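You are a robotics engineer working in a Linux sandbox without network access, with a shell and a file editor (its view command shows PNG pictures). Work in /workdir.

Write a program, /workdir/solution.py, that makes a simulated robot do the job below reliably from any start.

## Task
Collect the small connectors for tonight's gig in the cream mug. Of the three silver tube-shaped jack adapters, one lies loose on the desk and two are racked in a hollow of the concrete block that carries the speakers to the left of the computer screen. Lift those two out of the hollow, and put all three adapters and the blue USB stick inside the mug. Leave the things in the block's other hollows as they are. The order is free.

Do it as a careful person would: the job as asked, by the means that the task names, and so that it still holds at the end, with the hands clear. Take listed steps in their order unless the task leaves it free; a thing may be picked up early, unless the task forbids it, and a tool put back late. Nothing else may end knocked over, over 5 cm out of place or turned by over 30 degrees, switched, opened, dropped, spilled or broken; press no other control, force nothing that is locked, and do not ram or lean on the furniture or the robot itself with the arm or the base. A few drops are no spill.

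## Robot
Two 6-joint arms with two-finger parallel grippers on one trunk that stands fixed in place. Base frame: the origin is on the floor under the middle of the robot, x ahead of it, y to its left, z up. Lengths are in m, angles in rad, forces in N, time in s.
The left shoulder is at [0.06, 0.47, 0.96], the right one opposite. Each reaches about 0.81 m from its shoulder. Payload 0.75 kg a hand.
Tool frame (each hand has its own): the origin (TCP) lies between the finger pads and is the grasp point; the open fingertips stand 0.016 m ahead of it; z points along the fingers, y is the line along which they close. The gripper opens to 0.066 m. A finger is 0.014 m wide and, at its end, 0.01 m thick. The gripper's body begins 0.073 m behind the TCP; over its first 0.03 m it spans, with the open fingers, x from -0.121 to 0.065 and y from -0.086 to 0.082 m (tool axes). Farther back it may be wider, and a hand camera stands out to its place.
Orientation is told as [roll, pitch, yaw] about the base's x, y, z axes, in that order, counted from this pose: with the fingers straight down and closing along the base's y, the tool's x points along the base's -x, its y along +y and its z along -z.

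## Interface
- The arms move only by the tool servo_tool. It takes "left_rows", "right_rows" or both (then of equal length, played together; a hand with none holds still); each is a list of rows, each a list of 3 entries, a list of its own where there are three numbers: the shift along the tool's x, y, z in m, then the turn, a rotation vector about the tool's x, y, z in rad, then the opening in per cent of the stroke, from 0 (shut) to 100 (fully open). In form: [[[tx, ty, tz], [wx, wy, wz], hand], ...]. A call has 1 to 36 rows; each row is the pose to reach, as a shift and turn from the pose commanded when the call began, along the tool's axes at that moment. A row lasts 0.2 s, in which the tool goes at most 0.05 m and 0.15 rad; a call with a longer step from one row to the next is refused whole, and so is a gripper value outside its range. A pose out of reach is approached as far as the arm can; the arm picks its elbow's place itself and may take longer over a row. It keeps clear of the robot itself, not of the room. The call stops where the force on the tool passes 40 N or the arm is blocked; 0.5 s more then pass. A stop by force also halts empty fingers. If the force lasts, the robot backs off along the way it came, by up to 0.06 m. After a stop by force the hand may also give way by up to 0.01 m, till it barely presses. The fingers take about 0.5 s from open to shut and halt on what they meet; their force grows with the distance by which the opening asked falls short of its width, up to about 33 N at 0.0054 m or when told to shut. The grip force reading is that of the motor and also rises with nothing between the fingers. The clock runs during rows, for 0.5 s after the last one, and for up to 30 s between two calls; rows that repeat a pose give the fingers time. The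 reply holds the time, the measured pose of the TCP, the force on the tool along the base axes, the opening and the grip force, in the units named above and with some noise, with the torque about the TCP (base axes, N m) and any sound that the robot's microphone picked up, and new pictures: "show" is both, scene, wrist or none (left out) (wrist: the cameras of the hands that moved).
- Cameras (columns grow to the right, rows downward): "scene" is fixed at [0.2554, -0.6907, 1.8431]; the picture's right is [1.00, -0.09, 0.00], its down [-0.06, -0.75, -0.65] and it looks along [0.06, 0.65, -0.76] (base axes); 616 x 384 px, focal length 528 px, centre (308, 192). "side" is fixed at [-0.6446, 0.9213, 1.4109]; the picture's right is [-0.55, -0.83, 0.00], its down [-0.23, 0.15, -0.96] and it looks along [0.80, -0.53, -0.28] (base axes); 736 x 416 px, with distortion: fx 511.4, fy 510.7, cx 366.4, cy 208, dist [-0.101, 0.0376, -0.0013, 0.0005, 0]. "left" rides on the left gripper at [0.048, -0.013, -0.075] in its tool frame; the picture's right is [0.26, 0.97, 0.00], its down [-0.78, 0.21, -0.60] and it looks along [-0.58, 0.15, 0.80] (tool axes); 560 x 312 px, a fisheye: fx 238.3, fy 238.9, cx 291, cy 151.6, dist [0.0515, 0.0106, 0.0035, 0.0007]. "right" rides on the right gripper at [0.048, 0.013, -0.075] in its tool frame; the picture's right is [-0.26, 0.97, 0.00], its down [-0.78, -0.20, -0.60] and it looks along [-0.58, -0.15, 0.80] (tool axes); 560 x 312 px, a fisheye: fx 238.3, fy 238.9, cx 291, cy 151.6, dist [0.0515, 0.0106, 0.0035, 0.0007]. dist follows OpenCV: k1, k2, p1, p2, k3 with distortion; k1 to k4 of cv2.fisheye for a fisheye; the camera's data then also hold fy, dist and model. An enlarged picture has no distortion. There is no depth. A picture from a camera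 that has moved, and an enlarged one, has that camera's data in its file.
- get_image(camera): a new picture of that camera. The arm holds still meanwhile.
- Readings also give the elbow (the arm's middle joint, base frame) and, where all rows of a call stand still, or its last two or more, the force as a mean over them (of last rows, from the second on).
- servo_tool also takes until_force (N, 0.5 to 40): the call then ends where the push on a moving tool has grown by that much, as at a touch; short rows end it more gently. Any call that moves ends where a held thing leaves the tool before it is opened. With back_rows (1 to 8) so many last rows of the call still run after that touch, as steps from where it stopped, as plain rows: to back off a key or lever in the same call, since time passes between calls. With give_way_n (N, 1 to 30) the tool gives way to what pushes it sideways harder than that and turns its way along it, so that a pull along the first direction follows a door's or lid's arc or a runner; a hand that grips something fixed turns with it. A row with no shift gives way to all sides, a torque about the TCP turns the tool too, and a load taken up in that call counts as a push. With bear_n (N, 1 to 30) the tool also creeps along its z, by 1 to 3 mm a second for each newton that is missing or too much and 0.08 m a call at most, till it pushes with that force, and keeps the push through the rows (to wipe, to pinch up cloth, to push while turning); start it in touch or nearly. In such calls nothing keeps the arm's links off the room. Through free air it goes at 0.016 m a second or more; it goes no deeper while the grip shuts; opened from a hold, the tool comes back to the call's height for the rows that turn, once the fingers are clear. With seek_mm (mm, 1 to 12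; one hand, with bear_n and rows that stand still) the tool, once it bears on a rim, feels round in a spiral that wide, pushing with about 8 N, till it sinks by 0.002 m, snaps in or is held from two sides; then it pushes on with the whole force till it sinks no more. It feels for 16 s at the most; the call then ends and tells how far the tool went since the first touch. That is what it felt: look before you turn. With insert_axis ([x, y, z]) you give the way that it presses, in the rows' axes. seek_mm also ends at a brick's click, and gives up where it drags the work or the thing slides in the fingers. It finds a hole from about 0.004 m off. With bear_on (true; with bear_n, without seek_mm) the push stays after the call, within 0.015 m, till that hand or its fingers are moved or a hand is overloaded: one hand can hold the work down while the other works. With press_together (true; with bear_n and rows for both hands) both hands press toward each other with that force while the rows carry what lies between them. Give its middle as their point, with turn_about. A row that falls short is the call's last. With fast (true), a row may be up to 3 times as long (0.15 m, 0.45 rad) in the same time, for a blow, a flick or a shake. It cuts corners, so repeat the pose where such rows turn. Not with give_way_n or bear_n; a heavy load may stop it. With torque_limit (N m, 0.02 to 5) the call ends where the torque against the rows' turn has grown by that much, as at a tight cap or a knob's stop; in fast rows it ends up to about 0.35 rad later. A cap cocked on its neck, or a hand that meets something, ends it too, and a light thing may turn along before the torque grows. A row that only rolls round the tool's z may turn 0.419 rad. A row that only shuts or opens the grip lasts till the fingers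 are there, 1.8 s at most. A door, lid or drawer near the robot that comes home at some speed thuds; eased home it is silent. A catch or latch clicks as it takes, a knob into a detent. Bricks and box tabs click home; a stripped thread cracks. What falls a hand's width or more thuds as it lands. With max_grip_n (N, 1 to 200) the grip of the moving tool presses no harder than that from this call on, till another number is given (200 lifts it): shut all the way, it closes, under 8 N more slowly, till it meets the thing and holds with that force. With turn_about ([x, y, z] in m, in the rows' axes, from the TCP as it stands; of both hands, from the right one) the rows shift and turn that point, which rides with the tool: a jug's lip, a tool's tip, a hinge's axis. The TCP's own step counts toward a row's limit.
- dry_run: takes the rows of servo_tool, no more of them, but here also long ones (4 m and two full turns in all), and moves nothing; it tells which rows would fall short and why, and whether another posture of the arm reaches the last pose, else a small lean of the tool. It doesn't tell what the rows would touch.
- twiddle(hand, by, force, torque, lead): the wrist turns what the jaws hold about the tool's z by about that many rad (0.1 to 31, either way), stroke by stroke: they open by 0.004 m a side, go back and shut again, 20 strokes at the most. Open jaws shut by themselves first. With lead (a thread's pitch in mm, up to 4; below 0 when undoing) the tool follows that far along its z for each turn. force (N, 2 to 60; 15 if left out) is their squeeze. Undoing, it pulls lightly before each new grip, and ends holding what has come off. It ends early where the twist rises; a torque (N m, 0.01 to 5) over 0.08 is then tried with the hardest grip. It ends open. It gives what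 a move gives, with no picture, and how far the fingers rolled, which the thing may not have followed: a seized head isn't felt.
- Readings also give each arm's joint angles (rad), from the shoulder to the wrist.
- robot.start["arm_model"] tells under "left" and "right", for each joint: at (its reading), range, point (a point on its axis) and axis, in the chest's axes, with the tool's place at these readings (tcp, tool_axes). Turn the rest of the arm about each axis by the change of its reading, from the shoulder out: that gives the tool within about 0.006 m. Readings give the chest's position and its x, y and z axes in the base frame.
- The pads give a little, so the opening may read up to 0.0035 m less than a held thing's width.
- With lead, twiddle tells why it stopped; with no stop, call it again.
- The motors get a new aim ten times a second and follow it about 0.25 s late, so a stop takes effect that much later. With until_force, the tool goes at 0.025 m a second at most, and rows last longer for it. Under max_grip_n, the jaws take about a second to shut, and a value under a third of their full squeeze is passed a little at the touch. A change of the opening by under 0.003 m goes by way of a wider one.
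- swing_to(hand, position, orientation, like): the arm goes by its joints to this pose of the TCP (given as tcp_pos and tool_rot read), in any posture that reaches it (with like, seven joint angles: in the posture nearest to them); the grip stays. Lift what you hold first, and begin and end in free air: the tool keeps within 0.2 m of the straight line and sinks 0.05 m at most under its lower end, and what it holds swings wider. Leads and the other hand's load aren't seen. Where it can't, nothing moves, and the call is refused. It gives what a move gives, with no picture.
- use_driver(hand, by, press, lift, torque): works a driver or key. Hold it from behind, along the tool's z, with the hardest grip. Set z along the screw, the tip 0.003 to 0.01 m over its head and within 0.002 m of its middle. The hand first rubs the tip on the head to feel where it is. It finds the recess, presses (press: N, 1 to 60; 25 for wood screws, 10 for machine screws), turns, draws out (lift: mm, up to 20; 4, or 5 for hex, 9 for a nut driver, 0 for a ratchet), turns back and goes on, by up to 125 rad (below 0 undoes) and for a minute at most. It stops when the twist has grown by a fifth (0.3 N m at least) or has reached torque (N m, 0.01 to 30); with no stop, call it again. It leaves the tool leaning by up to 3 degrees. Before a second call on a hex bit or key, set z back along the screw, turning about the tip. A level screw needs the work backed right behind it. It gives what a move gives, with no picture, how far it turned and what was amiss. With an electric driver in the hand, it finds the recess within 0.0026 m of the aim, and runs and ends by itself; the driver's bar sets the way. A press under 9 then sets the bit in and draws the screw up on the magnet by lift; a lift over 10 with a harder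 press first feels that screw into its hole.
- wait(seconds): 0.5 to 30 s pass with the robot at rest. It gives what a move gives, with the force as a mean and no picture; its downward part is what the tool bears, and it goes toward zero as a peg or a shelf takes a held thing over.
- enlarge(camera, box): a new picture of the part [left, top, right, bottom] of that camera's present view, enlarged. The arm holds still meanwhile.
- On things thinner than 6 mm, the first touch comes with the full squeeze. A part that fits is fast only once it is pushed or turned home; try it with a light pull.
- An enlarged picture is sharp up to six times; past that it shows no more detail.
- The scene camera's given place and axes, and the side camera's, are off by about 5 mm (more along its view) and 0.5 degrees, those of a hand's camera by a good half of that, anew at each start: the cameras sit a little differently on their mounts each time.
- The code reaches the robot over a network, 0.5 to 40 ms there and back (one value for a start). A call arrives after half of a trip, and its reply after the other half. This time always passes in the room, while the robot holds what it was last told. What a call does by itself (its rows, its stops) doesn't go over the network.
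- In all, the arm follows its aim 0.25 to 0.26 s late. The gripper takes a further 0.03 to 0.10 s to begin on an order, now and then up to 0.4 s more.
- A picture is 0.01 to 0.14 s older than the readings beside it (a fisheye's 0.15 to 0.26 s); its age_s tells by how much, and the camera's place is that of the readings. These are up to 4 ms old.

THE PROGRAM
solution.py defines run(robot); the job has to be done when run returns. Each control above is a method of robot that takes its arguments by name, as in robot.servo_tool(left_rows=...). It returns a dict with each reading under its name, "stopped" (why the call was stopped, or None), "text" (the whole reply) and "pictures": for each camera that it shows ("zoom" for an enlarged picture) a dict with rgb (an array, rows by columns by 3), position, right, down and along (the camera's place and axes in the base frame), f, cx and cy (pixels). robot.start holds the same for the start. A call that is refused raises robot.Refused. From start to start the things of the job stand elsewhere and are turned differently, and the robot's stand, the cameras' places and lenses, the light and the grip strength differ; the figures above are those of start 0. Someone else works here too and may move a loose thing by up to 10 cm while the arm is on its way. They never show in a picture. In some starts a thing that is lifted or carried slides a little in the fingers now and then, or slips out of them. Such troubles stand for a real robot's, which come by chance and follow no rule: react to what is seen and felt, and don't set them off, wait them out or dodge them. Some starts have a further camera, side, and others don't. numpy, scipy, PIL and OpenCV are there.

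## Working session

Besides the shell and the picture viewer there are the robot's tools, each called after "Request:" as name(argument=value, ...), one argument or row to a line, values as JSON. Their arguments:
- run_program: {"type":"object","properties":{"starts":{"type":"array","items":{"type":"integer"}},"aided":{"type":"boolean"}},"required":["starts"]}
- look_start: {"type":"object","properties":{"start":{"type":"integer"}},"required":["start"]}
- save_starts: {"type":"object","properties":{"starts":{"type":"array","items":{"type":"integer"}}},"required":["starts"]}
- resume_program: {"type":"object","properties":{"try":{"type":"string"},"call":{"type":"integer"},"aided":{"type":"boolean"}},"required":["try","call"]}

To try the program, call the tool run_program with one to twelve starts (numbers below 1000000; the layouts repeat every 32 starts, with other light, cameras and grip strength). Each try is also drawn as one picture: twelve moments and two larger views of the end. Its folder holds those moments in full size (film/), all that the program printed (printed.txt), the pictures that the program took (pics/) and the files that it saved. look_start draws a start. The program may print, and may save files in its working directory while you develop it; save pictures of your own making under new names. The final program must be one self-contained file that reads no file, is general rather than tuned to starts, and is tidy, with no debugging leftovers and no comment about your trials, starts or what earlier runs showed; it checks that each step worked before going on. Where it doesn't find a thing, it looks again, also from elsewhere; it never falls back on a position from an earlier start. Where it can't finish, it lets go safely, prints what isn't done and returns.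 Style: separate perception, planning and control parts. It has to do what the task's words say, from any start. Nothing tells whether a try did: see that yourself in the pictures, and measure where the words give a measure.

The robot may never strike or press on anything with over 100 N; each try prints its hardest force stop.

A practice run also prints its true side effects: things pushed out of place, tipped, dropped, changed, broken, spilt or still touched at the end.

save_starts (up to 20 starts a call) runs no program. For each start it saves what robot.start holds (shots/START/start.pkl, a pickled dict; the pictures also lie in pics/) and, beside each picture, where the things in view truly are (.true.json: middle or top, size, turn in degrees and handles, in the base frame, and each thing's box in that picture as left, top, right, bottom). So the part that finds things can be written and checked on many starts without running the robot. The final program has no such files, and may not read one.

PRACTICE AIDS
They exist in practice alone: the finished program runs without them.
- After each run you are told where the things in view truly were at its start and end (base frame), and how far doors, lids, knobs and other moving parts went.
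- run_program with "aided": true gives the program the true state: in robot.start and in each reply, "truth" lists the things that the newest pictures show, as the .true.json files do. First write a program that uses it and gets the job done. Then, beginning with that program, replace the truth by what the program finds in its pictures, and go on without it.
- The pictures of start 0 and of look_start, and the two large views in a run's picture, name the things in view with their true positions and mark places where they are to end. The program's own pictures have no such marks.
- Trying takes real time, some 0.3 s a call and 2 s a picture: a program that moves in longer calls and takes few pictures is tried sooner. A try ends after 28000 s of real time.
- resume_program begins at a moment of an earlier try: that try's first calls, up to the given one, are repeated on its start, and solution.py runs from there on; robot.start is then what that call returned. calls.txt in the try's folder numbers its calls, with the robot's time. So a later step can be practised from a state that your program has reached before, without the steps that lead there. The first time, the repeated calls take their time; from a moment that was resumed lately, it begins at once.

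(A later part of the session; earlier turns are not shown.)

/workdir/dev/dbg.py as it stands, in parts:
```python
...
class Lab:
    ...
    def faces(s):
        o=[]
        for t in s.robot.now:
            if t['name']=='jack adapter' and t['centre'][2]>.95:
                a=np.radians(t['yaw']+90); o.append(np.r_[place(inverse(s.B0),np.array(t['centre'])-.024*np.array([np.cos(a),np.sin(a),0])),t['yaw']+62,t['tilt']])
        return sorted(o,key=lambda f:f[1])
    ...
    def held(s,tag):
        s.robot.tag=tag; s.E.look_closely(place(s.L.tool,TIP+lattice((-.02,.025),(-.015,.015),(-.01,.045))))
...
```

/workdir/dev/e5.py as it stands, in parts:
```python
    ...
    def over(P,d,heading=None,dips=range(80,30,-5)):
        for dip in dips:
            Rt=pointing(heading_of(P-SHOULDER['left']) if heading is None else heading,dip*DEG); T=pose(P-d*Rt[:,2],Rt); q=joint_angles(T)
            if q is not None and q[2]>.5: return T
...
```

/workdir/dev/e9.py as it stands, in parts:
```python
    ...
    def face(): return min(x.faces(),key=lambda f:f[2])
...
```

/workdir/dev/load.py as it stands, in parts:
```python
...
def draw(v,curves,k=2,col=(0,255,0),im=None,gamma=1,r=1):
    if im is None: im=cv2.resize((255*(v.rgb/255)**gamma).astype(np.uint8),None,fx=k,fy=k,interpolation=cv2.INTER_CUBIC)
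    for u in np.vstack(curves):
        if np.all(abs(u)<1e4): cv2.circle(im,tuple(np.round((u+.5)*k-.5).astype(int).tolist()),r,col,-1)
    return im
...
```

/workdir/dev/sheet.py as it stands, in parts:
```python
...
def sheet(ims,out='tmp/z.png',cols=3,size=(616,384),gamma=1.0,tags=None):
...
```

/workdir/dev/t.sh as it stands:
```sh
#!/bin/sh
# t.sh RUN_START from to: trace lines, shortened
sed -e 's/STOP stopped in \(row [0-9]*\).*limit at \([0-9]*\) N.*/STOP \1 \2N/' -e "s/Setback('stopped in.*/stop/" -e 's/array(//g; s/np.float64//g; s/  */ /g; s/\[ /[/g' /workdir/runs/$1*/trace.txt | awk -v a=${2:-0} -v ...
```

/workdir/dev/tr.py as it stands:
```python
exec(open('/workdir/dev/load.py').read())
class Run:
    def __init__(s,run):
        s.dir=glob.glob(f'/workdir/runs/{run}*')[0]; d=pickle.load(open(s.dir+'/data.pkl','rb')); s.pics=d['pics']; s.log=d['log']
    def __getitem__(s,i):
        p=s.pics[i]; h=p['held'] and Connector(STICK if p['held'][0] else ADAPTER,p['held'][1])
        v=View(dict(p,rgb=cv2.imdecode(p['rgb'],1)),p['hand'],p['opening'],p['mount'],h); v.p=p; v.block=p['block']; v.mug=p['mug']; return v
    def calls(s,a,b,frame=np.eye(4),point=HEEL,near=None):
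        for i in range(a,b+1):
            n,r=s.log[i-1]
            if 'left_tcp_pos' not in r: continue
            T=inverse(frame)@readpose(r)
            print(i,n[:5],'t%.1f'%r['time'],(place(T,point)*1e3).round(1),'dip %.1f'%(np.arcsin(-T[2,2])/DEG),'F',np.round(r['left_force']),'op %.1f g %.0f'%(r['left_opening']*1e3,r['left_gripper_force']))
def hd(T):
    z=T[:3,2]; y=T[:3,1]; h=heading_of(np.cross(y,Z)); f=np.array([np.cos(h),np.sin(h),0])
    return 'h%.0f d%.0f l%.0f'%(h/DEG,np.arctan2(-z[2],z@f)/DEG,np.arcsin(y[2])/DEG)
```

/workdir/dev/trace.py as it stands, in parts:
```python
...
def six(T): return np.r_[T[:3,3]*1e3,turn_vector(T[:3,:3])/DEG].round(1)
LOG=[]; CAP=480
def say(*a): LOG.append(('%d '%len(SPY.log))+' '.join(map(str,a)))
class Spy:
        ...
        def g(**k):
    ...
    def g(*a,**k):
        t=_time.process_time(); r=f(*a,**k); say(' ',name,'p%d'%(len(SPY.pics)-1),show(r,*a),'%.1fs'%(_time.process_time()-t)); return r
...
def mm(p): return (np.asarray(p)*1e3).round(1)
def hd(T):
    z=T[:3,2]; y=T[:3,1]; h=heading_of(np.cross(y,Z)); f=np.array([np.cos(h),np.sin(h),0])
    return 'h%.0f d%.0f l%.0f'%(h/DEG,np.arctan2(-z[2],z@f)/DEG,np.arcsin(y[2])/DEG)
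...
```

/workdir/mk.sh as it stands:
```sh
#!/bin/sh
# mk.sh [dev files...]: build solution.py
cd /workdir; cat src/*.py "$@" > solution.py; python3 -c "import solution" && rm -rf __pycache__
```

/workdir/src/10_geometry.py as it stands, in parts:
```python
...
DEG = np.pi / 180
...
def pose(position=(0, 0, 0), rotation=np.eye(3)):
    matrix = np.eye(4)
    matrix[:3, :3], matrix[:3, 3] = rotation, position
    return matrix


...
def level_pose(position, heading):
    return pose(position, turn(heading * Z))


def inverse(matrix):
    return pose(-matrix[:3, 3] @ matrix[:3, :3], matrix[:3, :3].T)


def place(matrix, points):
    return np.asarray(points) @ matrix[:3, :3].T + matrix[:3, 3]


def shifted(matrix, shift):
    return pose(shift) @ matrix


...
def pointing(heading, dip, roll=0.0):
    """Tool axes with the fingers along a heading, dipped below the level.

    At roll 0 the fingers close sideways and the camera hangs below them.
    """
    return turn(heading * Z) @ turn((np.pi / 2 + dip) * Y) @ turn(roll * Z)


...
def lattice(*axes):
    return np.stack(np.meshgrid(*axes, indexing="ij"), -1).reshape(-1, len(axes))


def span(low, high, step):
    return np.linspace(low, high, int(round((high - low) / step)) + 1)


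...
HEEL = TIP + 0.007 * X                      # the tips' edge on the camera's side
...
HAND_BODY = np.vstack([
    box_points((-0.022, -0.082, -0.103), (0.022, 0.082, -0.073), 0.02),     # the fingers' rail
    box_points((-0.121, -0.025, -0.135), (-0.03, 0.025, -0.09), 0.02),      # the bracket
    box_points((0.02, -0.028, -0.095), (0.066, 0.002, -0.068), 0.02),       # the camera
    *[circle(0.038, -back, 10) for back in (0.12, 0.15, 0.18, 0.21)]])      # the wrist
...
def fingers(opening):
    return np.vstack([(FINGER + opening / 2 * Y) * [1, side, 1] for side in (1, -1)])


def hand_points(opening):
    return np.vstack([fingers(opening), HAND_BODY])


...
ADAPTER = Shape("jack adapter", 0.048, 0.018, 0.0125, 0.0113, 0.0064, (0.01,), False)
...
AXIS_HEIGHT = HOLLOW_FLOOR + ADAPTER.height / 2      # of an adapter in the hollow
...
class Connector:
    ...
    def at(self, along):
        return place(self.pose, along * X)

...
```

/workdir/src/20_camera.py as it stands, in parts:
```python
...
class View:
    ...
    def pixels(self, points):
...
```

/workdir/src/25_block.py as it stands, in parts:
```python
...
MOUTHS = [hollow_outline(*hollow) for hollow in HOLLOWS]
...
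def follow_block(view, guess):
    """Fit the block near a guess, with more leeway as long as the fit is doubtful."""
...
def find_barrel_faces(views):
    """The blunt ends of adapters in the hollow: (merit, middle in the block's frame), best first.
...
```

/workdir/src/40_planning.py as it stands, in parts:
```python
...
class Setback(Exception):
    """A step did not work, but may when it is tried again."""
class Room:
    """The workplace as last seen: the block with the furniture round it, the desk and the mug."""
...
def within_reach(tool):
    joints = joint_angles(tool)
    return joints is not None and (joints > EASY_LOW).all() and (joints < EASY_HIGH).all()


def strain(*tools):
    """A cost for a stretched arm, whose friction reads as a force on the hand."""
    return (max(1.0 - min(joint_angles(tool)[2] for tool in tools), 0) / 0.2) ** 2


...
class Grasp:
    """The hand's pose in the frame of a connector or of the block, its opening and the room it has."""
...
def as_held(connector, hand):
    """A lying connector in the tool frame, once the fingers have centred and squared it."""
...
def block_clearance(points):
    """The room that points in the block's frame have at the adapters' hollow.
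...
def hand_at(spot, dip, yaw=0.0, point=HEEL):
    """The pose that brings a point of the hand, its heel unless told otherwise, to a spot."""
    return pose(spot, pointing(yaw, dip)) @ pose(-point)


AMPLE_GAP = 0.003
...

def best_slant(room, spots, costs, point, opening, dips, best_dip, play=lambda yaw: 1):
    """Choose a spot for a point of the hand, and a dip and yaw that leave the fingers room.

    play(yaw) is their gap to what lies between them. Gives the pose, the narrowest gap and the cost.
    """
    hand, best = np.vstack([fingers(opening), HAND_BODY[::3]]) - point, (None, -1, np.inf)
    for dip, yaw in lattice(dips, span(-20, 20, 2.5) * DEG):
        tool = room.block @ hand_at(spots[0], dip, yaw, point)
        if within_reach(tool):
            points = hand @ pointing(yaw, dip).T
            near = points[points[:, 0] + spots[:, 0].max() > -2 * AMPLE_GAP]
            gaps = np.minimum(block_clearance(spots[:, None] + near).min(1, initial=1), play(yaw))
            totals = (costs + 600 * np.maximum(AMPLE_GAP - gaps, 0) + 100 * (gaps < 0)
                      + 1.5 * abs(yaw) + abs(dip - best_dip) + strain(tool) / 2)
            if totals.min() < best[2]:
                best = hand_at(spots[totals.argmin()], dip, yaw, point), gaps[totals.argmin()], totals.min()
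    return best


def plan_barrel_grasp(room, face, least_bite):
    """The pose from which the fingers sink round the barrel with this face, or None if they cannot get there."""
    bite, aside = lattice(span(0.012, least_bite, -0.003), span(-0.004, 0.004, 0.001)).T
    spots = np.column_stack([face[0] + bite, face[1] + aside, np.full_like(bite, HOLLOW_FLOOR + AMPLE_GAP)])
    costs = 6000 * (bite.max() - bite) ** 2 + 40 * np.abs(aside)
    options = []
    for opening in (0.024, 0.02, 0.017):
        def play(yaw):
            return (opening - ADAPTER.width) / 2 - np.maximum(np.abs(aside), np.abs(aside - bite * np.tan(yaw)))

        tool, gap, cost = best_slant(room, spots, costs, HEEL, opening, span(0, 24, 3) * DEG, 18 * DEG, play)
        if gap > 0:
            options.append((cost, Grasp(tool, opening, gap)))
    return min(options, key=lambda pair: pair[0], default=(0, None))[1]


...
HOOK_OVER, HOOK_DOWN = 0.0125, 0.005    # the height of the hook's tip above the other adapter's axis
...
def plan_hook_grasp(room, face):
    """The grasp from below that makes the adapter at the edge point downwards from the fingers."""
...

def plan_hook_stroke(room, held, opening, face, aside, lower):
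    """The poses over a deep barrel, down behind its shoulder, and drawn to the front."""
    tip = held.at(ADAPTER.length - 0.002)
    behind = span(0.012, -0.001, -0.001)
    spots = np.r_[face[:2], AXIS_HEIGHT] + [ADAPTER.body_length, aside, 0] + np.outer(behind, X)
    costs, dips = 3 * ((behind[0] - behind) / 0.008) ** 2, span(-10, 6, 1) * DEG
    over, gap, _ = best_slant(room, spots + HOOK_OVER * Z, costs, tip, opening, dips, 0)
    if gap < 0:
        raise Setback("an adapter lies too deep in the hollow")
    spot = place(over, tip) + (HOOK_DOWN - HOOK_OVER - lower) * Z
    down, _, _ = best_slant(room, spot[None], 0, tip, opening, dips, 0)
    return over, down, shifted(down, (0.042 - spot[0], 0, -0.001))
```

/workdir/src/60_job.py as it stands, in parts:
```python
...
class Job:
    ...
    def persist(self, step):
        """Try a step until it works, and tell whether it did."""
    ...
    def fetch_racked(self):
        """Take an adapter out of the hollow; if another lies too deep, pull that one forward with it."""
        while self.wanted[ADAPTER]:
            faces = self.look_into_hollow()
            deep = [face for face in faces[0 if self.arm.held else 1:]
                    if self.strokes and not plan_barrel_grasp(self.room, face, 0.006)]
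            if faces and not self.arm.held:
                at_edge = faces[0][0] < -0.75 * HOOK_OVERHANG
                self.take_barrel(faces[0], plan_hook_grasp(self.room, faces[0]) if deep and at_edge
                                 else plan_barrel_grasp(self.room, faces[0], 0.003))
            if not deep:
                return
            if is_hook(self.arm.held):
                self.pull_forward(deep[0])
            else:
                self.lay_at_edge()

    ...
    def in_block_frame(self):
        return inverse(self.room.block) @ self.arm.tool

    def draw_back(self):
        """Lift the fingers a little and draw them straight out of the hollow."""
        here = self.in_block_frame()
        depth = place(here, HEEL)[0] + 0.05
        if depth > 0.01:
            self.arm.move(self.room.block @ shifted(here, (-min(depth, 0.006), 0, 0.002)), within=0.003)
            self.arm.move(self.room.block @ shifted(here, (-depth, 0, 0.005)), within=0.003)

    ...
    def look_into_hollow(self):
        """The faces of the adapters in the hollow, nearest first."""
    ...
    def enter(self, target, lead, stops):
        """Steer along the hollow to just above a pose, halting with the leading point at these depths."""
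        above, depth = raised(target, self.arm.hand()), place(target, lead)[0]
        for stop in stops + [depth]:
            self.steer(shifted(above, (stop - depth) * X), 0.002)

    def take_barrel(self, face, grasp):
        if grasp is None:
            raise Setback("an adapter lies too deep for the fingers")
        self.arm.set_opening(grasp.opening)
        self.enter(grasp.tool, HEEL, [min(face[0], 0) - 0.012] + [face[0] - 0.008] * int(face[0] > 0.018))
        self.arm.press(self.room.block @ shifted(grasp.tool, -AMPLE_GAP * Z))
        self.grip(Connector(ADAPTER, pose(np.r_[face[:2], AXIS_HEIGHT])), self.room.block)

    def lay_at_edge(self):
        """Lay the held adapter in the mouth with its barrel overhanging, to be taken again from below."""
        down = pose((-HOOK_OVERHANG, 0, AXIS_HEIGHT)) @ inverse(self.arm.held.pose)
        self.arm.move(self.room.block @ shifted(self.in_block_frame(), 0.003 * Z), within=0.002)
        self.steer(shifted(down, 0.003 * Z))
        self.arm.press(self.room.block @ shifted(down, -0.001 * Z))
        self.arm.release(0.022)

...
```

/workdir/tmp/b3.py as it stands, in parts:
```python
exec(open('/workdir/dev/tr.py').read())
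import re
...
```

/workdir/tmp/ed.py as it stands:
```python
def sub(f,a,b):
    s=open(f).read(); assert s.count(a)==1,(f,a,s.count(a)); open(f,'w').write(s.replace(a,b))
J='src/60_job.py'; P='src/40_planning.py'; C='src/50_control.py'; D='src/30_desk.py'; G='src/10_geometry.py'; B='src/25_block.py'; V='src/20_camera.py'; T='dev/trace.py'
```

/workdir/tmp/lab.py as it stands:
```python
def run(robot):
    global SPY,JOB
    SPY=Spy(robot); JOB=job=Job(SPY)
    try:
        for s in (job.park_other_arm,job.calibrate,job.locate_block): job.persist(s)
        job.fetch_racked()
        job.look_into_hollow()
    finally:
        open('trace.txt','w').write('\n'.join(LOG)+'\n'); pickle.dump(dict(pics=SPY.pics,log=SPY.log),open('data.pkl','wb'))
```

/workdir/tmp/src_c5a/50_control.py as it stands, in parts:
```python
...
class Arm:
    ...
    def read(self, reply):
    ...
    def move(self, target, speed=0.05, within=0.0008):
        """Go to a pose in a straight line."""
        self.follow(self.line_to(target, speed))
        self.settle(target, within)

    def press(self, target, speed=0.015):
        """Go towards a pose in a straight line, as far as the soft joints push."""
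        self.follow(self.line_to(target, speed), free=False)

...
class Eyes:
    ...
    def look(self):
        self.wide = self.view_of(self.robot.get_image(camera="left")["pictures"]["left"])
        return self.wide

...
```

Request:
resume_program(
  try="011_start33",
  call=87,
  aided=true,
)

```text
start 33: the program crashed; ended at 148 s after 25 calls; force stops 0; side effects: none; picture: runs/028_start33/film.png
truly, at the start (base frame, m): jack adapter middle [0.692, 0.283, 1.0], turned -58.0 degrees; mug middle [0.464, 0.033, 0.847], turned -85.0 degrees; jack adapter middle [0.714, 0.25, 1.0], turned -60.0 degrees; jack adapter middle [0.524, 0.13, 0.806], turned -90.0 degrees; usb stick middle [0.596, 0.07, 0.804], turned -90.0 degrees; piano c 2 key middle [0.442, -0.048, 0.73], turned to -0.0 degrees (shut 0.0, open 3.0); piano d 2 key middle [0.443, -0.072, 0.731], turned to -0.0 degrees (shut 0.0, open 3.0); piano e 2 key middle [0.442, -0.097, 0.73], turned to -0.0 degrees (shut 0.0, open 3.0); piano f 2 key middle [0.441, -0.119, 0.73], turned to -0.0 degrees (shut 0.0, open 3.0); piano g 2 key middle [0.442, -0.143, 0.73], turned to -0.0 degrees (shut 0.0, open 3.0); piano a 2 key middle [0.442, -0.167, 0.73], turned to -0.0 degrees (shut 0.0, open 3.0); piano b 2 key middle [0.441, -0.191, 0.73], turned to -0.0 degrees (shut 0.0, open 3.0); ctrl key middle [0.49, -0.289, 0.807], slid to -0.0 (shut 0.0, open 0.002); piano c 3 key middle [0.442, -0.213, 0.73], turned to -0.0 degrees (shut 0.0, open 3.0); interface link button middle [0.625, -0.129, 0.836], slid to -0.0 (shut 0.0, open 0.002); fn key middle [0.489, -0.313, 0.807], slid to -0.0 (shut 0.0, open 0.002)
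truly, at the end (base frame, m): jack adapter middle [0.752, 0.312, 1.0], turned -61.0 degrees; mug middle [0.464, 0.033, 0.847], turned -85.0 degrees; jack adapter middle [0.714, 0.25, 1.0], turned -60.0 degrees; jack adapter middle [0.524, 0.13, 0.806], turned -90.0 degrees; usb stick middle [0.596, 0.07, 0.804], turned -90.0 degrees; recorder record button middle [0.622, 0.242, 0.875], slid to -0.0 (shut 0.0, open 0.002); pocket tuner middle [0.761, 0.176, 1.013], turned -59.0 degrees; recorder play button middle [0.618, 0.26, 0.875], slid to -0.0 (shut 0.0, open 0.002); recorder check button middle [0.614, 0.278, 0.875], slid to -0.0 (shut 0.0, open 0.002); recorder new button middle [0.61, 0.296, 0.875], slid to -0.0 (shut 0.0, open 0.002); recorder power button middle [0.606, 0.314, 0.875], slid to -0.0 (shut 0.0, open 0.002); portable recorder middle [0.638, 0.283, 0.848], turned -78.0 degrees; concrete block middle [0.843, 0.219, 1.018], turned -62.0 degrees; wooden wedge middle [0.801, 0.069, 1.006], turned -130.0 degrees; active speaker middle [0.888, 0.22, 1.184], turned -68.0 degrees; router input 1 button middle [0.884, 0.105, 0.832], slid to -0.0 (shut 0.0, open 0.002)
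truly, parts that move: piano c 2 key turns from 0 (shut) to 3 (open) degrees: -0 at the start, -0 to -0 on the way, -0 at the end; piano d 2 key turns from 0 (shut) to 3 (open) degrees: -0 at the start, -0 to -0 on the way, -0 at the end; piano e 2 key turns from 0 (shut) to 3 (open) degrees: -0 at the start, -0 to -0 on the way, -0 at the end; piano f 2 key turns from 0 (shut) to 3 (open) degrees: -0 at the start, -0 to -0 on the way, -0 at the end; piano g 2 key turns from 0 (shut) to 3 (open) degrees: -0 at the start, -0 to -0 on the way, -0 at the end; piano a 2 key turns from 0 (shut) to 3 (open) degrees: -0 at the start, -0 to -0 on the way, -0 at the end; piano b 2 key turns from 0 (shut) to 3 (open) degrees: -0 at the start, -0 to -0 on the way, -0 at the end; ctrl key slides from 0 (shut) to 2 (open) mm: -0 at the start, -0 to -0 on the way, -0 at the end
Traceback (most recent call last):
  File "solution.py", line 1748, in run
    job.fetch_racked()
    ~~~~~~~~~~~~~~~~^^
  File "solution.py", line 1722, in g
    try: r=f(self,*a,**k)
           ~^^^^^^^^^^^^^
  File "solution.py", line 1425, in fetch_racked
    faces = self.look_into_hollow()
  File "solution.py", line 1722, in g
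    try: r=f(self,*a,**k)
           ~^^^^^^^^^^^^^
  File "solution.py", line 1486, in look_into_hollow
    return sorted((face for merit, face in find_barrel_faces(views) if merit > 0.42), key=lambda face: face[0])
                                           ~~~~~~~~~~~~~~~~~^^^^^^^
  File "solution.py", line 1697, in g
    t=_time.process_time(); r=f(*a,**k); say(' ',name,'p%d'%(len(SPY.pics)-1),show(r,*a),'%.1fs'%(_time.process_time()-t)); return r
                              ~^^^^^^^^
  File "solution.py", line 553, in find_barrel_faces
    supports.append(0.75 * edge_support(view, [rim], gap, rising_step) + 0.25 * edge_support(view, [socket], gap))
                           ~~~~~~~~~~~~^^^^^^^^^^^^^^^^^^^^^^^^^^^^^^^
  File "solution.py", line 439, in edge_support
    seen = view.shows(points) if masked else view.inside(points)
           ~~~~~~~~~~^^^^^^^^
  File "solution.py", line 367, in shows
    return self.inside(pixels) & (self.colours(pixels, self.finger_mask) == 0)
                                  ~~~~~~~~~~~~^^^^^^^^^^^^^^^^^^^^^^^^^^
  File "solution.py", line 344, in colours
    values = cv2.remap(image, flat, None, cv2.INTER_LINEAR, borderMode=cv2.BORDER_REPLICATE)
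cv2.error: OpenCV(4.12.0) /io/opencv/modules/imgproc/src/imgwarp.cpp:1713: error: (-215:Assertion failed) dst.cols < SHRT_MAX && dst.rows < SHRT_MAX && src.cols < SHRT_MAX && src.rows < SHRT_MAX in function 'remap'
```

```bash
cd /workdir; dev/t.sh 028 0 260 200 | grep -v "find_mug\|plan_barrel_grasp p[0-9]* None" | sed 's/ m\[.*t0//; s/ j\[524.*//' | head -60
```

```text
3 calibrate
10 find_mount p2 ([0. , -2.7, -0.8, 0.1, 0.2, -0. ]), (0.81)) 1.3s
10 locate_block
13 find_block p3 ([695.9, 260.3, 1010. , -3.9, -2.5, 29.4]), (0.9)) 5.3s
13 fetch_racked
13 look_into_hollow
25 EXC in look_into_hollow error("OpenCV(4.12.0) /io/opencv/modules/imgproc/src/imgwarp.cpp:1713: error: (-215:Assertion failed) dst.cols < SHRT_MAX && dst.rows < SHRT_MAX && src.cols < SHRT_MAX && sr
```

```bash
cd /workdir && python3 - <<'E'
exec(open('tmp/ed.py').read())
sub(V,'''        values = cv2.remap(image, flat, None, cv2.INTER_LINEAR, borderMode=cv2.BORDER_REPLICATE)
        return values.reshape(''','''        values = [cv2.remap(image, part, None, cv2.INTER_LINEAR, borderMode=cv2.BORDER_REPLICATE)
                  for part in np.array_split(flat, len(flat) // 30000 + 1)]
        return np.concatenate(values).reshape(''')
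exec(open('/workdir/dev/tr.py').read())
R=Run('028'); n=len(R.pics); print(find_barrel_faces([R[i] for i in range(n) if R.pics[i].get('model') is None and R.pics[i]['tag']=='look_into_hollow']))
room=Room(R.pics[-1]['block']); g=plan_hook_grasp(room,np.array([-.0105,0,.006])); h=as_held(Connector(ADAPTER,pose((-.0105,0,AXIS_HEIGHT))),shifted(g.tool,-AMPLE_GAP*Z)); print(six(h.pose))
for x in (.067,.072,.075):
    try:
        r=plan_hook_stroke(room,h,.012,np.array([x,.018,.006]),0,0); print(x,[(hd(T),(place(T,h.at(.046))*1e3).round(1), round(block_clearance(place(T,hand_points(.012))).min()*1e3,1)) for T in r[:2]])
    except Setback as s: print(x,s)
E
./mk.sh dev/trace.py tmp/lab.py
```

```text
[(np.float64(0.7414646446704865), array([0.0674, 0.018 , 0.0053])), (np.float64(0.6723579532570308), array([ 0.0072, -0.0197,  0.0065])), (np.float64(0.31149258795711726), array([0.0641, 0.0126, 0.007 ]))]
[ -4.1   0.   10.3   0.  -71.    0. ]
0.067 [('h7 d-2 l0', array([89., 18., 19.]), np.float64(2.8)), ('h7 d-0 l0', array([89. , 18. , 11.5]), np.float64(3.3))]
0.072 an adapter lies too deep in the hollow
0.075 an adapter lies too deep in the hollow
```

Request:
resume_program(
  try="011_start33",
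  call=87,
  aided=true,
)

```text
start 33: the program crashed; ended at 249 s after 97 calls; force stops 1, the hardest at 40 N; side effects: adapter is still touched; picture: runs/029_start33/film.png
truly, at the start (base frame, m): jack adapter middle [0.692, 0.283, 1.0], turned -58.0 degrees; mug middle [0.464, 0.033, 0.847], turned -85.0 degrees; jack adapter middle [0.714, 0.25, 1.0], turned -60.0 degrees; jack adapter middle [0.524, 0.13, 0.806], turned -90.0 degrees; usb stick middle [0.596, 0.07, 0.804], turned -90.0 degrees; piano c 2 key middle [0.442, -0.048, 0.73], turned to -0.0 degrees (shut 0.0, open 3.0); piano d 2 key middle [0.443, -0.072, 0.731], turned to -0.0 degrees (shut 0.0, open 3.0); piano e 2 key middle [0.442, -0.097, 0.73], turned to -0.0 degrees (shut 0.0, open 3.0); piano f 2 key middle [0.441, -0.119, 0.73], turned to -0.0 degrees (shut 0.0, open 3.0); piano g 2 key middle [0.442, -0.143, 0.73], turned to -0.0 degrees (shut 0.0, open 3.0); piano a 2 key middle [0.442, -0.167, 0.73], turned to -0.0 degrees (shut 0.0, open 3.0); piano b 2 key middle [0.441, -0.191, 0.73], turned to -0.0 degrees (shut 0.0, open 3.0); ctrl key middle [0.49, -0.289, 0.807], slid to -0.0 (shut 0.0, open 0.002); piano c 3 key middle [0.442, -0.213, 0.73], turned to -0.0 degrees (shut 0.0, open 3.0); interface link button middle [0.625, -0.129, 0.836], slid to -0.0 (shut 0.0, open 0.002); fn key middle [0.489, -0.313, 0.807], slid to -0.0 (shut 0.0, open 0.002)
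truly, at the end (base frame, m): jack adapter middle [0.752, 0.312, 1.0], turned -61.0 degrees; mug middle [0.464, 0.033, 0.847], turned -85.0 degrees; jack adapter middle [0.719, 0.283, 1.015], turned -55.0 degrees; jack adapter middle [0.524, 0.13, 0.806], turned -90.0 degrees; usb stick middle [0.596, 0.07, 0.804], turned -90.0 degrees; pocket tuner middle [0.761, 0.176, 1.013], turned -59.0 degrees; concrete block middle [0.843, 0.219, 1.018], turned -62.0 degrees; recorder record button middle [0.622, 0.242, 0.875], slid to -0.0 (shut 0.0, open 0.002); recorder play button middle [0.618, 0.26, 0.875], slid to -0.0 (shut 0.0, open 0.002); recorder check button middle [0.614, 0.278, 0.875], slid to -0.0 (shut 0.0, open 0.002); recorder new button middle [0.61, 0.296, 0.875], slid to -0.0 (shut 0.0, open 0.002); recorder power button middle [0.606, 0.314, 0.875], slid to -0.0 (shut 0.0, open 0.002); portable recorder middle [0.638, 0.283, 0.848], turned -78.0 degrees; wooden wedge middle [0.801, 0.069, 1.006], turned -130.0 degrees; active speaker middle [0.888, 0.22, 1.184], turned -68.0 degrees; headphone splitter middle [1.0, 0.195, 0.864], turned -90.0 degrees
truly, parts that move: piano c 2 key turns from 0 (shut) to 3 (open) degrees: -0 at the start, -0 to -0 on the way, -0 at the end; piano d 2 key turns from 0 (shut) to 3 (open) degrees: -0 at the start, -0 to -0 on the way, -0 at the end; piano e 2 key turns from 0 (shut) to 3 (open) degrees: -0 at the start, -0 to -0 on the way, -0 at the end; piano f 2 key turns from 0 (shut) to 3 (open) degrees: -0 at the start, -0 to -0 on the way, -0 at the end; piano g 2 key turns from 0 (shut) to 3 (open) degrees: -0 at the start, -0 to -0 on the way, -0 at the end; piano a 2 key turns from 0 (shut) to 3 (open) degrees: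 -0 at the start, -0 to -0 on the way, -0 at the end; piano b 2 key turns from 0 (shut) to 3 (open) degrees: -0 at the start, -0 to -0 on the way, -0 at the end; ctrl key slides from 0 (shut) to 2 (open) mm: -0 at the start, -0 to -0 on the way, -0 at the end
Traceback (most recent call last):
  File "solution.py", line 1749, in run
    job.fetch_racked()
    ~~~~~~~~~~~~~~~~^^
  File "solution.py", line 1723, in g
    try: r=f(self,*a,**k)
           ~^^^^^^^^^^^^^
  File "solution.py", line 1436, in fetch_racked
    self.pull_forward(deep[0])
    ~~~~~~~~~~~~~~~~~^^^^^^^^^
  File "solution.py", line 1723, in g
    try: r=f(self,*a,**k)
           ~^^^^^^^^^^^^^
  File "solution.py", line 1516, in pull_forward
    self.enter(over, held.at(ADAPTER.length), [0.02, face[0] - 0.005])
    ~~~~~~~~~~^^^^^^^^^^^^^^^^^^^^^^^^^^^^^^^^^^^^^^^^^^^^^^^^^^^^^^^^
  File "solution.py", line 1493, in enter
    self.steer(shifted(above, (stop - depth) * X), 0.002)
    ~~~~~~~~~~^^^^^^^^^^^^^^^^^^^^^^^^^^^^^^^^^^^^^^^^^^^
  File "solution.py", line 1723, in g
    try: r=f(self,*a,**k)
           ~^^^^^^^^^^^^^
  File "solution.py", line 1449, in steer
    self.arm.move(self.room.block @ target)
    ~~~~~~~~~~~~~^^^^^^^^^^^^^^^^^^^^^^^^^^
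  File "solution.py", line 1221, in move
    self.follow(self.line_to(target, speed))
    ~~~~~~~~~~~^^^^^^^^^^^^^^^^^^^^^^^^^^^^^
  File "solution.py", line 1189, in follow
    self.send(in_rows(commands))
    ~~~~~~~~~^^^^^^^^^^^^^^^^^^^
  File "solution.py", line 1169, in send
    raise Setback(reply["stopped"] or "a pose is out of reach")
<run_path>.Setback: stopped in row 5 (left hand): the force on the tool passed its limit at 40 N (the readings are from after the stop); the commanded pose is now the measured one
```

```bash
cd /workdir; dev/t.sh 029 0 260 200 | grep -v "find_mug\|plan_barrel_grasp p[0-9]* None" | sed 's/ m\[.*t0//; s/ j\[524.*//' | head -60
```

```text
3 calibrate
10 find_mount p2 ([0. , -2.7, -0.8, 0.1, 0.1, -0. ]), (0.81)) 1.3s
10 locate_block
13 find_block p3 ([694.7, 260.3, 1010.7, -3.8, -2.6, 29.4]), (0.92)) 5.3s
13 fetch_racked
13 look_into_hollow
25 find_barrel_faces p10 0.69[69.6 18.5 5.9] 0.56[5.8 -19.3 6.3] 0.30[52.4 -12. 6.9] j[752 312 1000] y-61 t90 j[714 250 1000] y-60 t90
25 plan_barrel_grasp p10 h0 d9 l0 heel [17.8 -18.3 3.8] op 20 gap 2.8 0.3s
25 take_barrel
39 steer p13 heel [-12.3 -16.9 7.9] miss [-0.3 1.4 -1.9] F [-2. 2. -2.]
46 steer p15 heel [17.6 -18.3 9.8] miss [-0.2 -0. 0. ] F [13. -10. -0.]
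48 grip p15 op 11.6 held [3.7 -0. 3.3 -0.2 -98.9 -0.2] j[752 312 1000] y-61 t90 j[714 250 1000] y-62 t91
48 lay_at_edge
55 steer p18 heel [1.3 -0.2 4.5] miss [-0.2 -0.3 0.3] F [10. -8. 0.]
57 look_into_hollow
69 find_barrel_faces p24 0.68[-8.2 -0.5 6.6] 0.61[71.6 18.2 6.2] 0.33[133.5 -17.5 5.9] j[752 312 1000] y-61 t90 j[691 259 1000] y-62 t90
69 take_barrel
77 steer p26 heel [-20.4 0.2 7.3] miss [-0.2 0.7 0.5] F [5. -3. -2.]
80 steer p27 heel [-0.5 -1.1 7.6] miss [0.5 -0.6 0.8] F [-3. 2. -1.]
82 grip p27 op 11.8 held [-0.3 0. 11.3 0.1 -70.7 0.1] j[752 312 1000] y-61 t90 j[692 258 1001] y-62 t90
82 pull_forward
82 plan_hook_stroke p27 [('h7 d-3 l0', [92.6, 18.2, 19. ])), ('h5 d-0 l0', [92.6, 18.2, 11.5])), ('h5 d-0 l0', [42. , 18.2, 10.5]))] 0.4s
91 steer p29 heel [-20.4 13.6 25.8] miss [0.3 0.5 1. ] F [-6. 6. -2.]
95 steer p30 heel [26.6 12.5 25.1] miss [0.6 -0.5 0.3] F [10. -6. -2.]
96 STOP row 5 40N
97 EXC in steer stop
```

```bash
cd /workdir && cat > tmp/a.py <<'E'
exec(open('/workdir/dev/tr.py').read())
R=Run('029'); b=follow_block(R[30],R.pics[30]['block'])[0]; R.calls(90,97,b)
R.calls(77,82,follow_block(R[27],R.pics[27]['block'])[0])
for i in (93,94,96): print(np.round(R.log[i-1][1].get('left_joint angles',[]),3))
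ims=[]
for i in (27,28,30):
    v=R[i]; b=follow_block(v,v.block)[0]; cur=[v.pixels(place(b,m[::2])) for m in MOUTHS]
    if v.held: cur.append(v.pixels(place(v.hand,np.linspace(v.held.at(0),v.held.at(.048),9))))
    ims.append(draw(v,cur,k=2,gamma=.7)[::-1,::-1])
sheet(ims,cols=2,size=(640,357))
E
python3 tmp/a.py
```

```text
90 servo t240.6 [-20.   13.2  28.1] dip -2.1 F [-6.  6. -2.] op 11.8 g 27
92 servo t243.2 [26.3 12.4 27.8] dip -2.6 F [ 3. -2. -1.] op 11.8 g 27
93 servo t244.7 [26.7 13.4 25.6] dip -2.3 F [ 0. -0. -2.] op 11.8 g 27
94 servo t246.2 [26.6 12.5 25.1] dip -2.7 F [10. -6. -2.] op 11.8 g 27
96 servo t247.8 [33.1  5.7 19.7] dip -2.7 F [ 15. -10.  -1.] op 11.8 g 27
97 swing t248.5 [33.2  6.  19.9] dip -2.8 F [-11.   9.  -2.] op 11.8 g 27
78 servo t221.9 [-0.3 -0.5  5.7] dip -19.3 F [13. -9. -5.] op 21.9 g 0
79 servo t223.4 [-0.5 -1.1  7.6] dip -19.2 F [-3.  2. -1.] op 21.9 g 0
81 servo t226.4 [-1.4 -0.6  0.6] dip -19.4 F [-14.  12.   5.] op 21.9 g 0
82 servo t227.8 [-1.3 -1.   1.1] dip -19.3 F [-15.  12.   5.] op 11.8 g 27
[ 0.611  0.913  0.     0.927 -1.733  1.258  1.963]
[ 0.611  0.911  0.     0.934 -1.744  1.255  1.963]
[ 0.606  0.956  0.     0.864 -1.742  1.237  1.95 ]
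```

View /workdir/tmp/z.png

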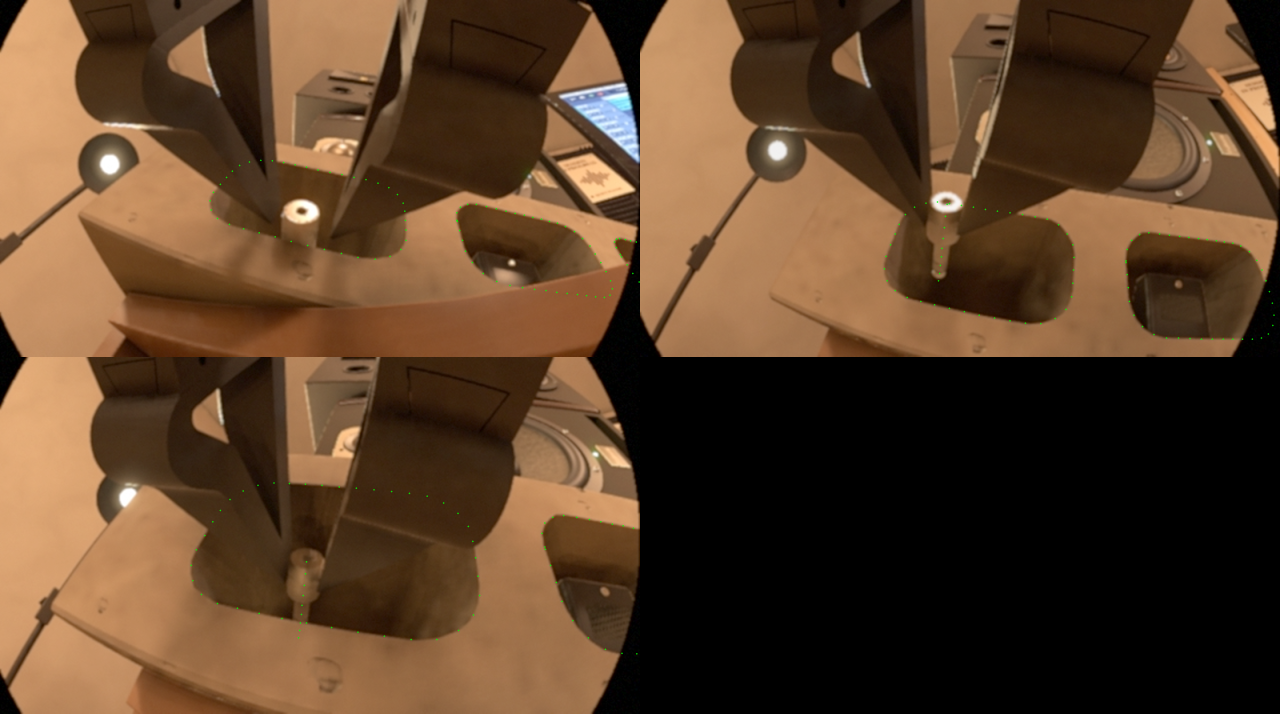

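```bash
cd /workdir && python3 - <<'E'
exec(open('tmp/ed.py').read())
s=open(P).read()
a=s.index('def best_slant'); b=s.index('def plan_barrel_grasp')
s=s[:a]+'''def best_slant(room, spots, costs, point, opening, dips, best_dip, least_gap, play=lambda yaw: 1):
    """Choose a spot for a point of the hand, and a dip and yaw that leave the fingers room.

    play(yaw) is their gap to what lies between them. Gives the cost and the grasp, or None.
    """
    hand, best = np.vstack([fingers(opening), HAND_BODY[::3]]) - point, (np.inf, None)
    for dip, yaw in lattice(dips, span(-20, 20, 2) * DEG):
        tool = room.block @ hand_at(spots[0], dip, yaw, point)
        if within_reach(tool):
            points = hand @ pointing(yaw, dip).T
            near = points[points[:, 0] + spots[:, 0].max() > -AMPLE_GAP]
            gaps = np.minimum(block_clearance(spots[:, None] + near).min(1, initial=1), play(yaw))
            totals = costs + 600 * np.maximum(AMPLE_GAP - gaps, 0) + 1.5 * abs(yaw) + abs(dip - best_dip) + strain(tool) / 2
            choice = np.where(gaps > least_gap, totals, np.inf).argmin()
            if gaps[choice] > least_gap and totals[choice] < best[0]:
                best = totals[choice], Grasp(hand_at(spots[choice], dip, yaw, point), opening, gaps[choice])
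    return best


'''+s[b:]
a=s.index('def plan_hook_stroke')
s=s[:a]+'''def plan_hook_stroke(room, held, opening, face, aside, lower):
    """The poses over a deep barrel, down behind its shoulder, and drawn to the front."""
    tip, behind = held.at(ADAPTER.length - 0.002), span(0.012, -0.008, -0.001)
    spots = np.r_[face[:2], AXIS_HEIGHT] + [ADAPTER.body_length, aside, 0] + np.outer(behind, X)
    costs, dips = 3 * ((behind[0] - behind) / 0.008) ** 2, span(-10, 6, 1) * DEG
    (_, over), (_, down) = (best_slant(room, spots + height * Z, costs, tip, opening, dips, 0, gap)
                            for height, gap in ((HOOK_OVER, 0.003), (HOOK_DOWN - lower, 0.001)))
    if over is None or down is None:
        raise Setback("an adapter lies too deep in the hollow")
    return over.tool, down.tool, shifted(down.tool, (0.036 - place(down.tool, tip)[0], 0, -0.001))
'''
open(P,'w').write(s)
sub(P,'''        tool, gap, cost = best_slant(room, spots, costs, HEEL, opening, span(0, 24, 3) * DEG, 18 * DEG, play)
        if gap > 0:
            options.append((cost, Grasp(tool, opening, gap)))
    return min(options, key=lambda pair: pair[0], default=(0, None))[1]
''','''        options.append(best_slant(room, spots, costs, HEEL, opening, span(0, 24, 3) * DEG, 18 * DEG, least_gap, play))
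    return min(options, key=lambda pair: pair[0])[1]
''')
sub(P,'def plan_barrel_grasp(room, face, least_bite):','def plan_barrel_grasp(room, face, least_bite=0.006, least_gap=0.002):')
sub(J,'not plan_barrel_grasp(self.room, face, 0.006)]','not plan_barrel_grasp(self.room, face)]')
sub(J,'else plan_barrel_grasp(self.room, faces[0], 0.003))','else plan_barrel_grasp(self.room, faces[0]) or plan_barrel_grasp(self.room, faces[0], 0.003, 0))')
exec(open('/workdir/dev/tr.py').read())
R=Run('029'); room=Room(R.pics[30]['block']); h=R[30].held
for x in (.06,.067,.072,.077,.082):
    try:
        r=plan_hook_stroke(room,h,.012,np.array([x,.018,.006]),0,0); print(x,[(hd(T),(place(T,h.at(.046))*1e3).round(1), round(block_clearance(place(T,hand_points(.012))).min()*1e3,1)) for T in r[:2]])
    except Setback as s: print(x,s)
for x in (.003,.015,.025,.03,.035):
    g=plan_barrel_grasp(room,np.array([x,.018,.006])); print(x,g and (hd(g.tool),place(g.tool,HEEL),g.opening,g.gap))
E
./mk.sh dev/trace.py tmp/lab.py
```

```text
0.06 [('h8 d-5 l0', array([88., 18., 19.]), np.float64(3.1)), ('h8 d-0 l0', array([90. , 18. , 11.4]), np.float64(3.1))]
0.067 [('h8 d-5 l0', array([88., 18., 19.]), np.float64(3.1)), ('h6 d-0 l0', array([92. , 18. , 11.4]), np.float64(1.4))]
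0.072 an adapter lies too deep in the hollow
0.077 an adapter lies too deep in the hollow
0.082 an adapter lies too deep in the hollow
0.003 ('h0 d18 l0', array([0.015 , 0.018 , 0.0038]), 0.02, np.float64(0.003))
0.015 ('h0 d18 l0', array([0.024 , 0.018 , 0.0038]), 0.02, np.float64(0.003))
0.025 ('h2 d3 l0', array([0.031 , 0.018 , 0.0038]), 0.02, np.float64(0.003))
0.03 ('h10 d12 l0', array([0.036 , 0.016 , 0.0038]), 0.024, np.float64(0.0022423308026514044))
0.035 None
```

Request:
resume_program(
  try="011_start33",
  call=87,
  aided=true,
)

```text
start 33: the program ran to its end; ended at 269 s after 114 calls; force stops 0; side effects: adapter is still touched; picture: runs/030_start33/film.png
truly, at the start (base frame, m): jack adapter middle [0.692, 0.283, 1.0], turned -58.0 degrees; mug middle [0.464, 0.033, 0.847], turned -85.0 degrees; jack adapter middle [0.714, 0.25, 1.0], turned -60.0 degrees; jack adapter middle [0.524, 0.13, 0.806], turned -90.0 degrees; usb stick middle [0.596, 0.07, 0.804], turned -90.0 degrees; piano c 2 key middle [0.442, -0.048, 0.73], turned to -0.0 degrees (shut 0.0, open 3.0); piano d 2 key middle [0.443, -0.072, 0.731], turned to -0.0 degrees (shut 0.0, open 3.0); piano e 2 key middle [0.442, -0.097, 0.73], turned to -0.0 degrees (shut 0.0, open 3.0); piano f 2 key middle [0.441, -0.119, 0.73], turned to -0.0 degrees (shut 0.0, open 3.0); piano g 2 key middle [0.442, -0.143, 0.73], turned to -0.0 degrees (shut 0.0, open 3.0); piano a 2 key middle [0.442, -0.167, 0.73], turned to -0.0 degrees (shut 0.0, open 3.0); piano b 2 key middle [0.441, -0.191, 0.73], turned to -0.0 degrees (shut 0.0, open 3.0); ctrl key middle [0.49, -0.289, 0.807], slid to -0.0 (shut 0.0, open 0.002); piano c 3 key middle [0.442, -0.213,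 0.73], turned to -0.0 degrees (shut 0.0, open 3.0); interface link button middle [0.625, -0.129, 0.836], slid to -0.0 (shut 0.0, open 0.002); fn key middle [0.489, -0.313, 0.807], slid to -0.0 (shut 0.0, open 0.002)
truly, at the end (base frame, m): jack adapter middle [0.706, 0.287, 1.0], turned -58.0 degrees; mug middle [0.464, 0.033, 0.847], turned -85.0 degrees; jack adapter middle [0.646, 0.233, 1.007], turned -81.0 degrees; jack adapter middle [0.524, 0.13, 0.806], turned -90.0 degrees; usb stick middle [0.596, 0.07, 0.804], turned -90.0 degrees; pocket tuner middle [0.761, 0.176, 1.013], turned -59.0 degrees; recorder record button middle [0.622, 0.242, 0.875], slid to -0.0 (shut 0.0, open 0.002); recorder play button middle [0.618, 0.26, 0.875], slid to -0.0 (shut 0.0, open 0.002); recorder check button middle [0.614, 0.278, 0.875], slid to -0.0 (shut 0.0, open 0.002); recorder new button middle [0.61, 0.296, 0.875], slid to -0.0 (shut 0.0, open 0.002); recorder power button middle [0.606, 0.314, 0.875], slid to -0.0 (shut 0.0, open 0.002); portable recorder middle [0.638, 0.283, 0.848], turned -78.0 degrees; concrete block middle [0.843, 0.219, 1.018], turned -62.0 degrees; wooden wedge middle [0.801, 0.069, 1.006], turned -130.0 degrees; active speaker middle [0.888, 0.22, 1.184], turned -68.0 degrees; router input 1 button middle [0.884, 0.105, 0.832], slid to -0.0 (shut 0.0, open 0.002)
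truly, parts that move: piano c 2 key turns from 0 (shut) to 3 (open) degrees: -0 at the start, -0 to -0 on the way, -0 at the end; piano d 2 key turns from 0 (shut) to 3 (open) degrees: -0 at the start, -0 to -0 on the way, -0 at the end; piano e 2 key turns from 0 (shut) to 3 (open) degrees: -0 at the start, -0 to -0 on the way, -0 at the end; piano f 2 key turns from 0 (shut) to 3 (open) degrees: -0 at the start, -0 to -0 on the way, -0 at the end; piano g 2 key turns from 0 (shut) to 3 (open) degrees: -0 at the start, -0 to -0 on the way, -0 at the end; piano a 2 key turns from 0 (shut) to 3 (open) degrees: -0 at the start, -0 to -0 on the way, -0 at the end; piano b 2 key turns from 0 (shut) to 3 (open) degrees: -0 at the start, -0 to -0 on the way, -0 at the end; ctrl key slides from 0 (shut) to 2 (open) mm: -0 at the start, -0 to -0 on the way, -0 at the end
```

```bash
cd /workdir; dev/t.sh 030 25 260 200 | grep -v "find_mug\|plan_barrel_grasp p[0-9]* None" | sed 's/ m\[.*t0//; s/ j\[524.*//' | head -60
```

```text
25 find_barrel_faces p10 0.71[67.4 17.9 5.5] 0.68[6.2 -19.6 6.3] 0.31[60.2 11.6 6.9] j[752 312 1000] y-61 t90 j[714 250 1000] y-60 t90
25 plan_barrel_grasp p10 h0 d9 l0 heel [18.2 -18.6 3.8] op 20 gap 2.8 0.2s
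25 take_barrel
34 steer p12 heel [-11.8 -18.6 11.7] miss [0.2 -0. 1.9] F [-2. 3. -3.]
38 steer p13 heel [18.8 -17.8 9. ] miss [0.6 0.8 -0.8] F [-1. 2. -1.]
40 grip p13 op 11.9 held [4.2 0. 3.7 0. -98.8 0. ] j[752 312 1000] y-61 t90 j[714 249 1000] y-62 t90
40 lay_at_edge
47 steer p15 heel [0.8 -0. 5.2] miss [-0.5 -0. 0.4] F [4. -3. -1.]
49 look_into_hollow
61 find_barrel_faces p21 0.67[-9.7 -0.9 6.9] 0.60[67.4 18.2 6.4] 0.28[137.4 -19.7 7. ] j[752 312 1000] y-61 t90 j[691 258 1000] y-62 t90
61 take_barrel
68 steer p23 heel [-21.4 -0.4 7.8] miss [0.3 0.5 1. ] F [7. -7. -3.]
77 steer p25 heel [-1.2 -0.8 7.6] miss [-0.2 0.1 0.8] F [10. -7. -1.]
79 grip p25 op 11.7 held [-4.5 -0. 10.7 0.1 -71.1 0. ] j[752 312 1000] y-61 t90 j[691 258 1000] y-62 t89
79 pull_forward
79 plan_hook_stroke p25 [('h8 d-2 l0', [88.4, 18.2, 19. ])), ('h6 d-0 l0', [91.4, 18.2, 11.5])), ('h6 d-0 l0', [36. , 18.2, 10.5]))] 0.8s
86 steer p27 heel [-20.1 12.7 21.4] miss [-0.3 -0.1 -0.2] F [-3. 3. -1.]
90 steer p29 heel [22. 12.5 21.6] miss [-0.6 -0.4 -0.1] F [-6. 4. -2.]
91 steer p29 heel [50.2 12.7 21.9] miss [-0.3 -0.2 0.3] F [-6. 4. -3.]
94 look_into_hollow
105 find_barrel_faces p35 0.71[16.6 17.1 6.8] 0.26[16.2 12.3 6.3] 0.24[133.7 16.9 7. ] j[706 287 1000] y-58 t90 j[644 235 1006] y-82 t130
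105 plan_barrel_grasp p35 h0 d15 l0 heel [25.6 17.1 3.8] op 20 gap 3.0 0.4s
105 look_into_hollow
114 find_barrel_faces p41 0.73[15.9 17.1 6.4] 0.28[9.2 9.8 6.8] 0.27[120.8 -18.5 6.9] j[706 287 1000] y-58 t90 j[646 233 1007] y-81 t131
```

```bash
cd /workdir; cat > tmp/lab.py <<'E'
def run(robot):
    global SPY,JOB
    SPY=Spy(robot); JOB=job=Job(SPY)
    try:
        for s in (job.park_other_arm,job.calibrate,job.locate_block): job.persist(s)
        f=job.look_into_hollow(); job.take_barrel(f[0],plan_barrel_grasp(job.room,f[0])); job.lay_at_edge()
        f=job.look_into_hollow(); job.take_barrel(f[0],plan_hook_grasp(job.room,f[0]))
        job.arm.move(job.room.block@shifted(job.in_block_frame(),.008*Z),within=.003); job.draw_back(); say('MARK',mm(f[1]))
        lab(job,f[1])
    finally:
        open('trace.txt','w').write('\n'.join(LOG)+'\n'); pickle.dump(dict(pics=SPY.pics,log=SPY.log),open('data.pkl','wb'))
def tr():
    o=[]
    for t in SPY.now:
        if t['name']=='jack adapter' and t['centre'][2]>.9:
            a=np.radians(t['yaw']+90); c=place(inverse(level_pose((.628,.252,.994),28*DEG)),np.array(t['centre'])-.024*np.array([np.cos(a),np.sin(a),0]))
            o.append((c,t['yaw']+62,t['tilt']))
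    return max(o,key=lambda o:o[0][0])
def lab(job,face):
    a=job.arm; tip=a.held.at(.046); B=lambda T:job.room.block@T
    def deepest(y,z):
        xs=span(.1,.07,-.001); return best_slant(job.room,np.column_stack([xs,0*xs+y,0*xs+z]),400*(.1-xs),tip,a.opening,span(-10,6,1)*DEG,0,.0025)[1].tool
    def at(y,z,x=None):
        T=deepest(y,z); return T if x is None else shifted(T,(x-place(T,tip)[0])*X)
    def rep(tag):
        job.eyes.look(); T=job.in_block_frame(); c,yw,tl=tr(); say('PR',tag,'tip',mm(place(T,tip)),hd(T),'F',np.round(SPY.rd['left_force']),'face',mm(c[:2]),yw,tl)
    def stroke(tag,dy,steps):
        y=tr()[0][1]; job.enter(at(y+dy,.019),tip,[.06]); rep(tag+' over')
        for d,z,x in steps: a.press(B(at(y+d,z,x)),.02); rep(tag)
        a.move(B(shifted(job.in_block_frame(),.008*Z)),within=.002); job.draw_back(); rep(tag+' out')
    job.eyes.look()
    stroke('V1',0,[(0,.011,None),(0,.011,.07)])
    stroke('V2',.005,[(.005,.008,None),(.004,.007,.07)])
    stroke('V5',0,[(0,.012,None),(-.008,.012,None)])
    stroke('V3',.011,[(.011,.006,None),(.003,.006,.086),(-.005,.006,.078),(-.013,.006,.07)])
E
./mk.sh dev/trace.py tmp/lab.py
```

```text
(no output)
```

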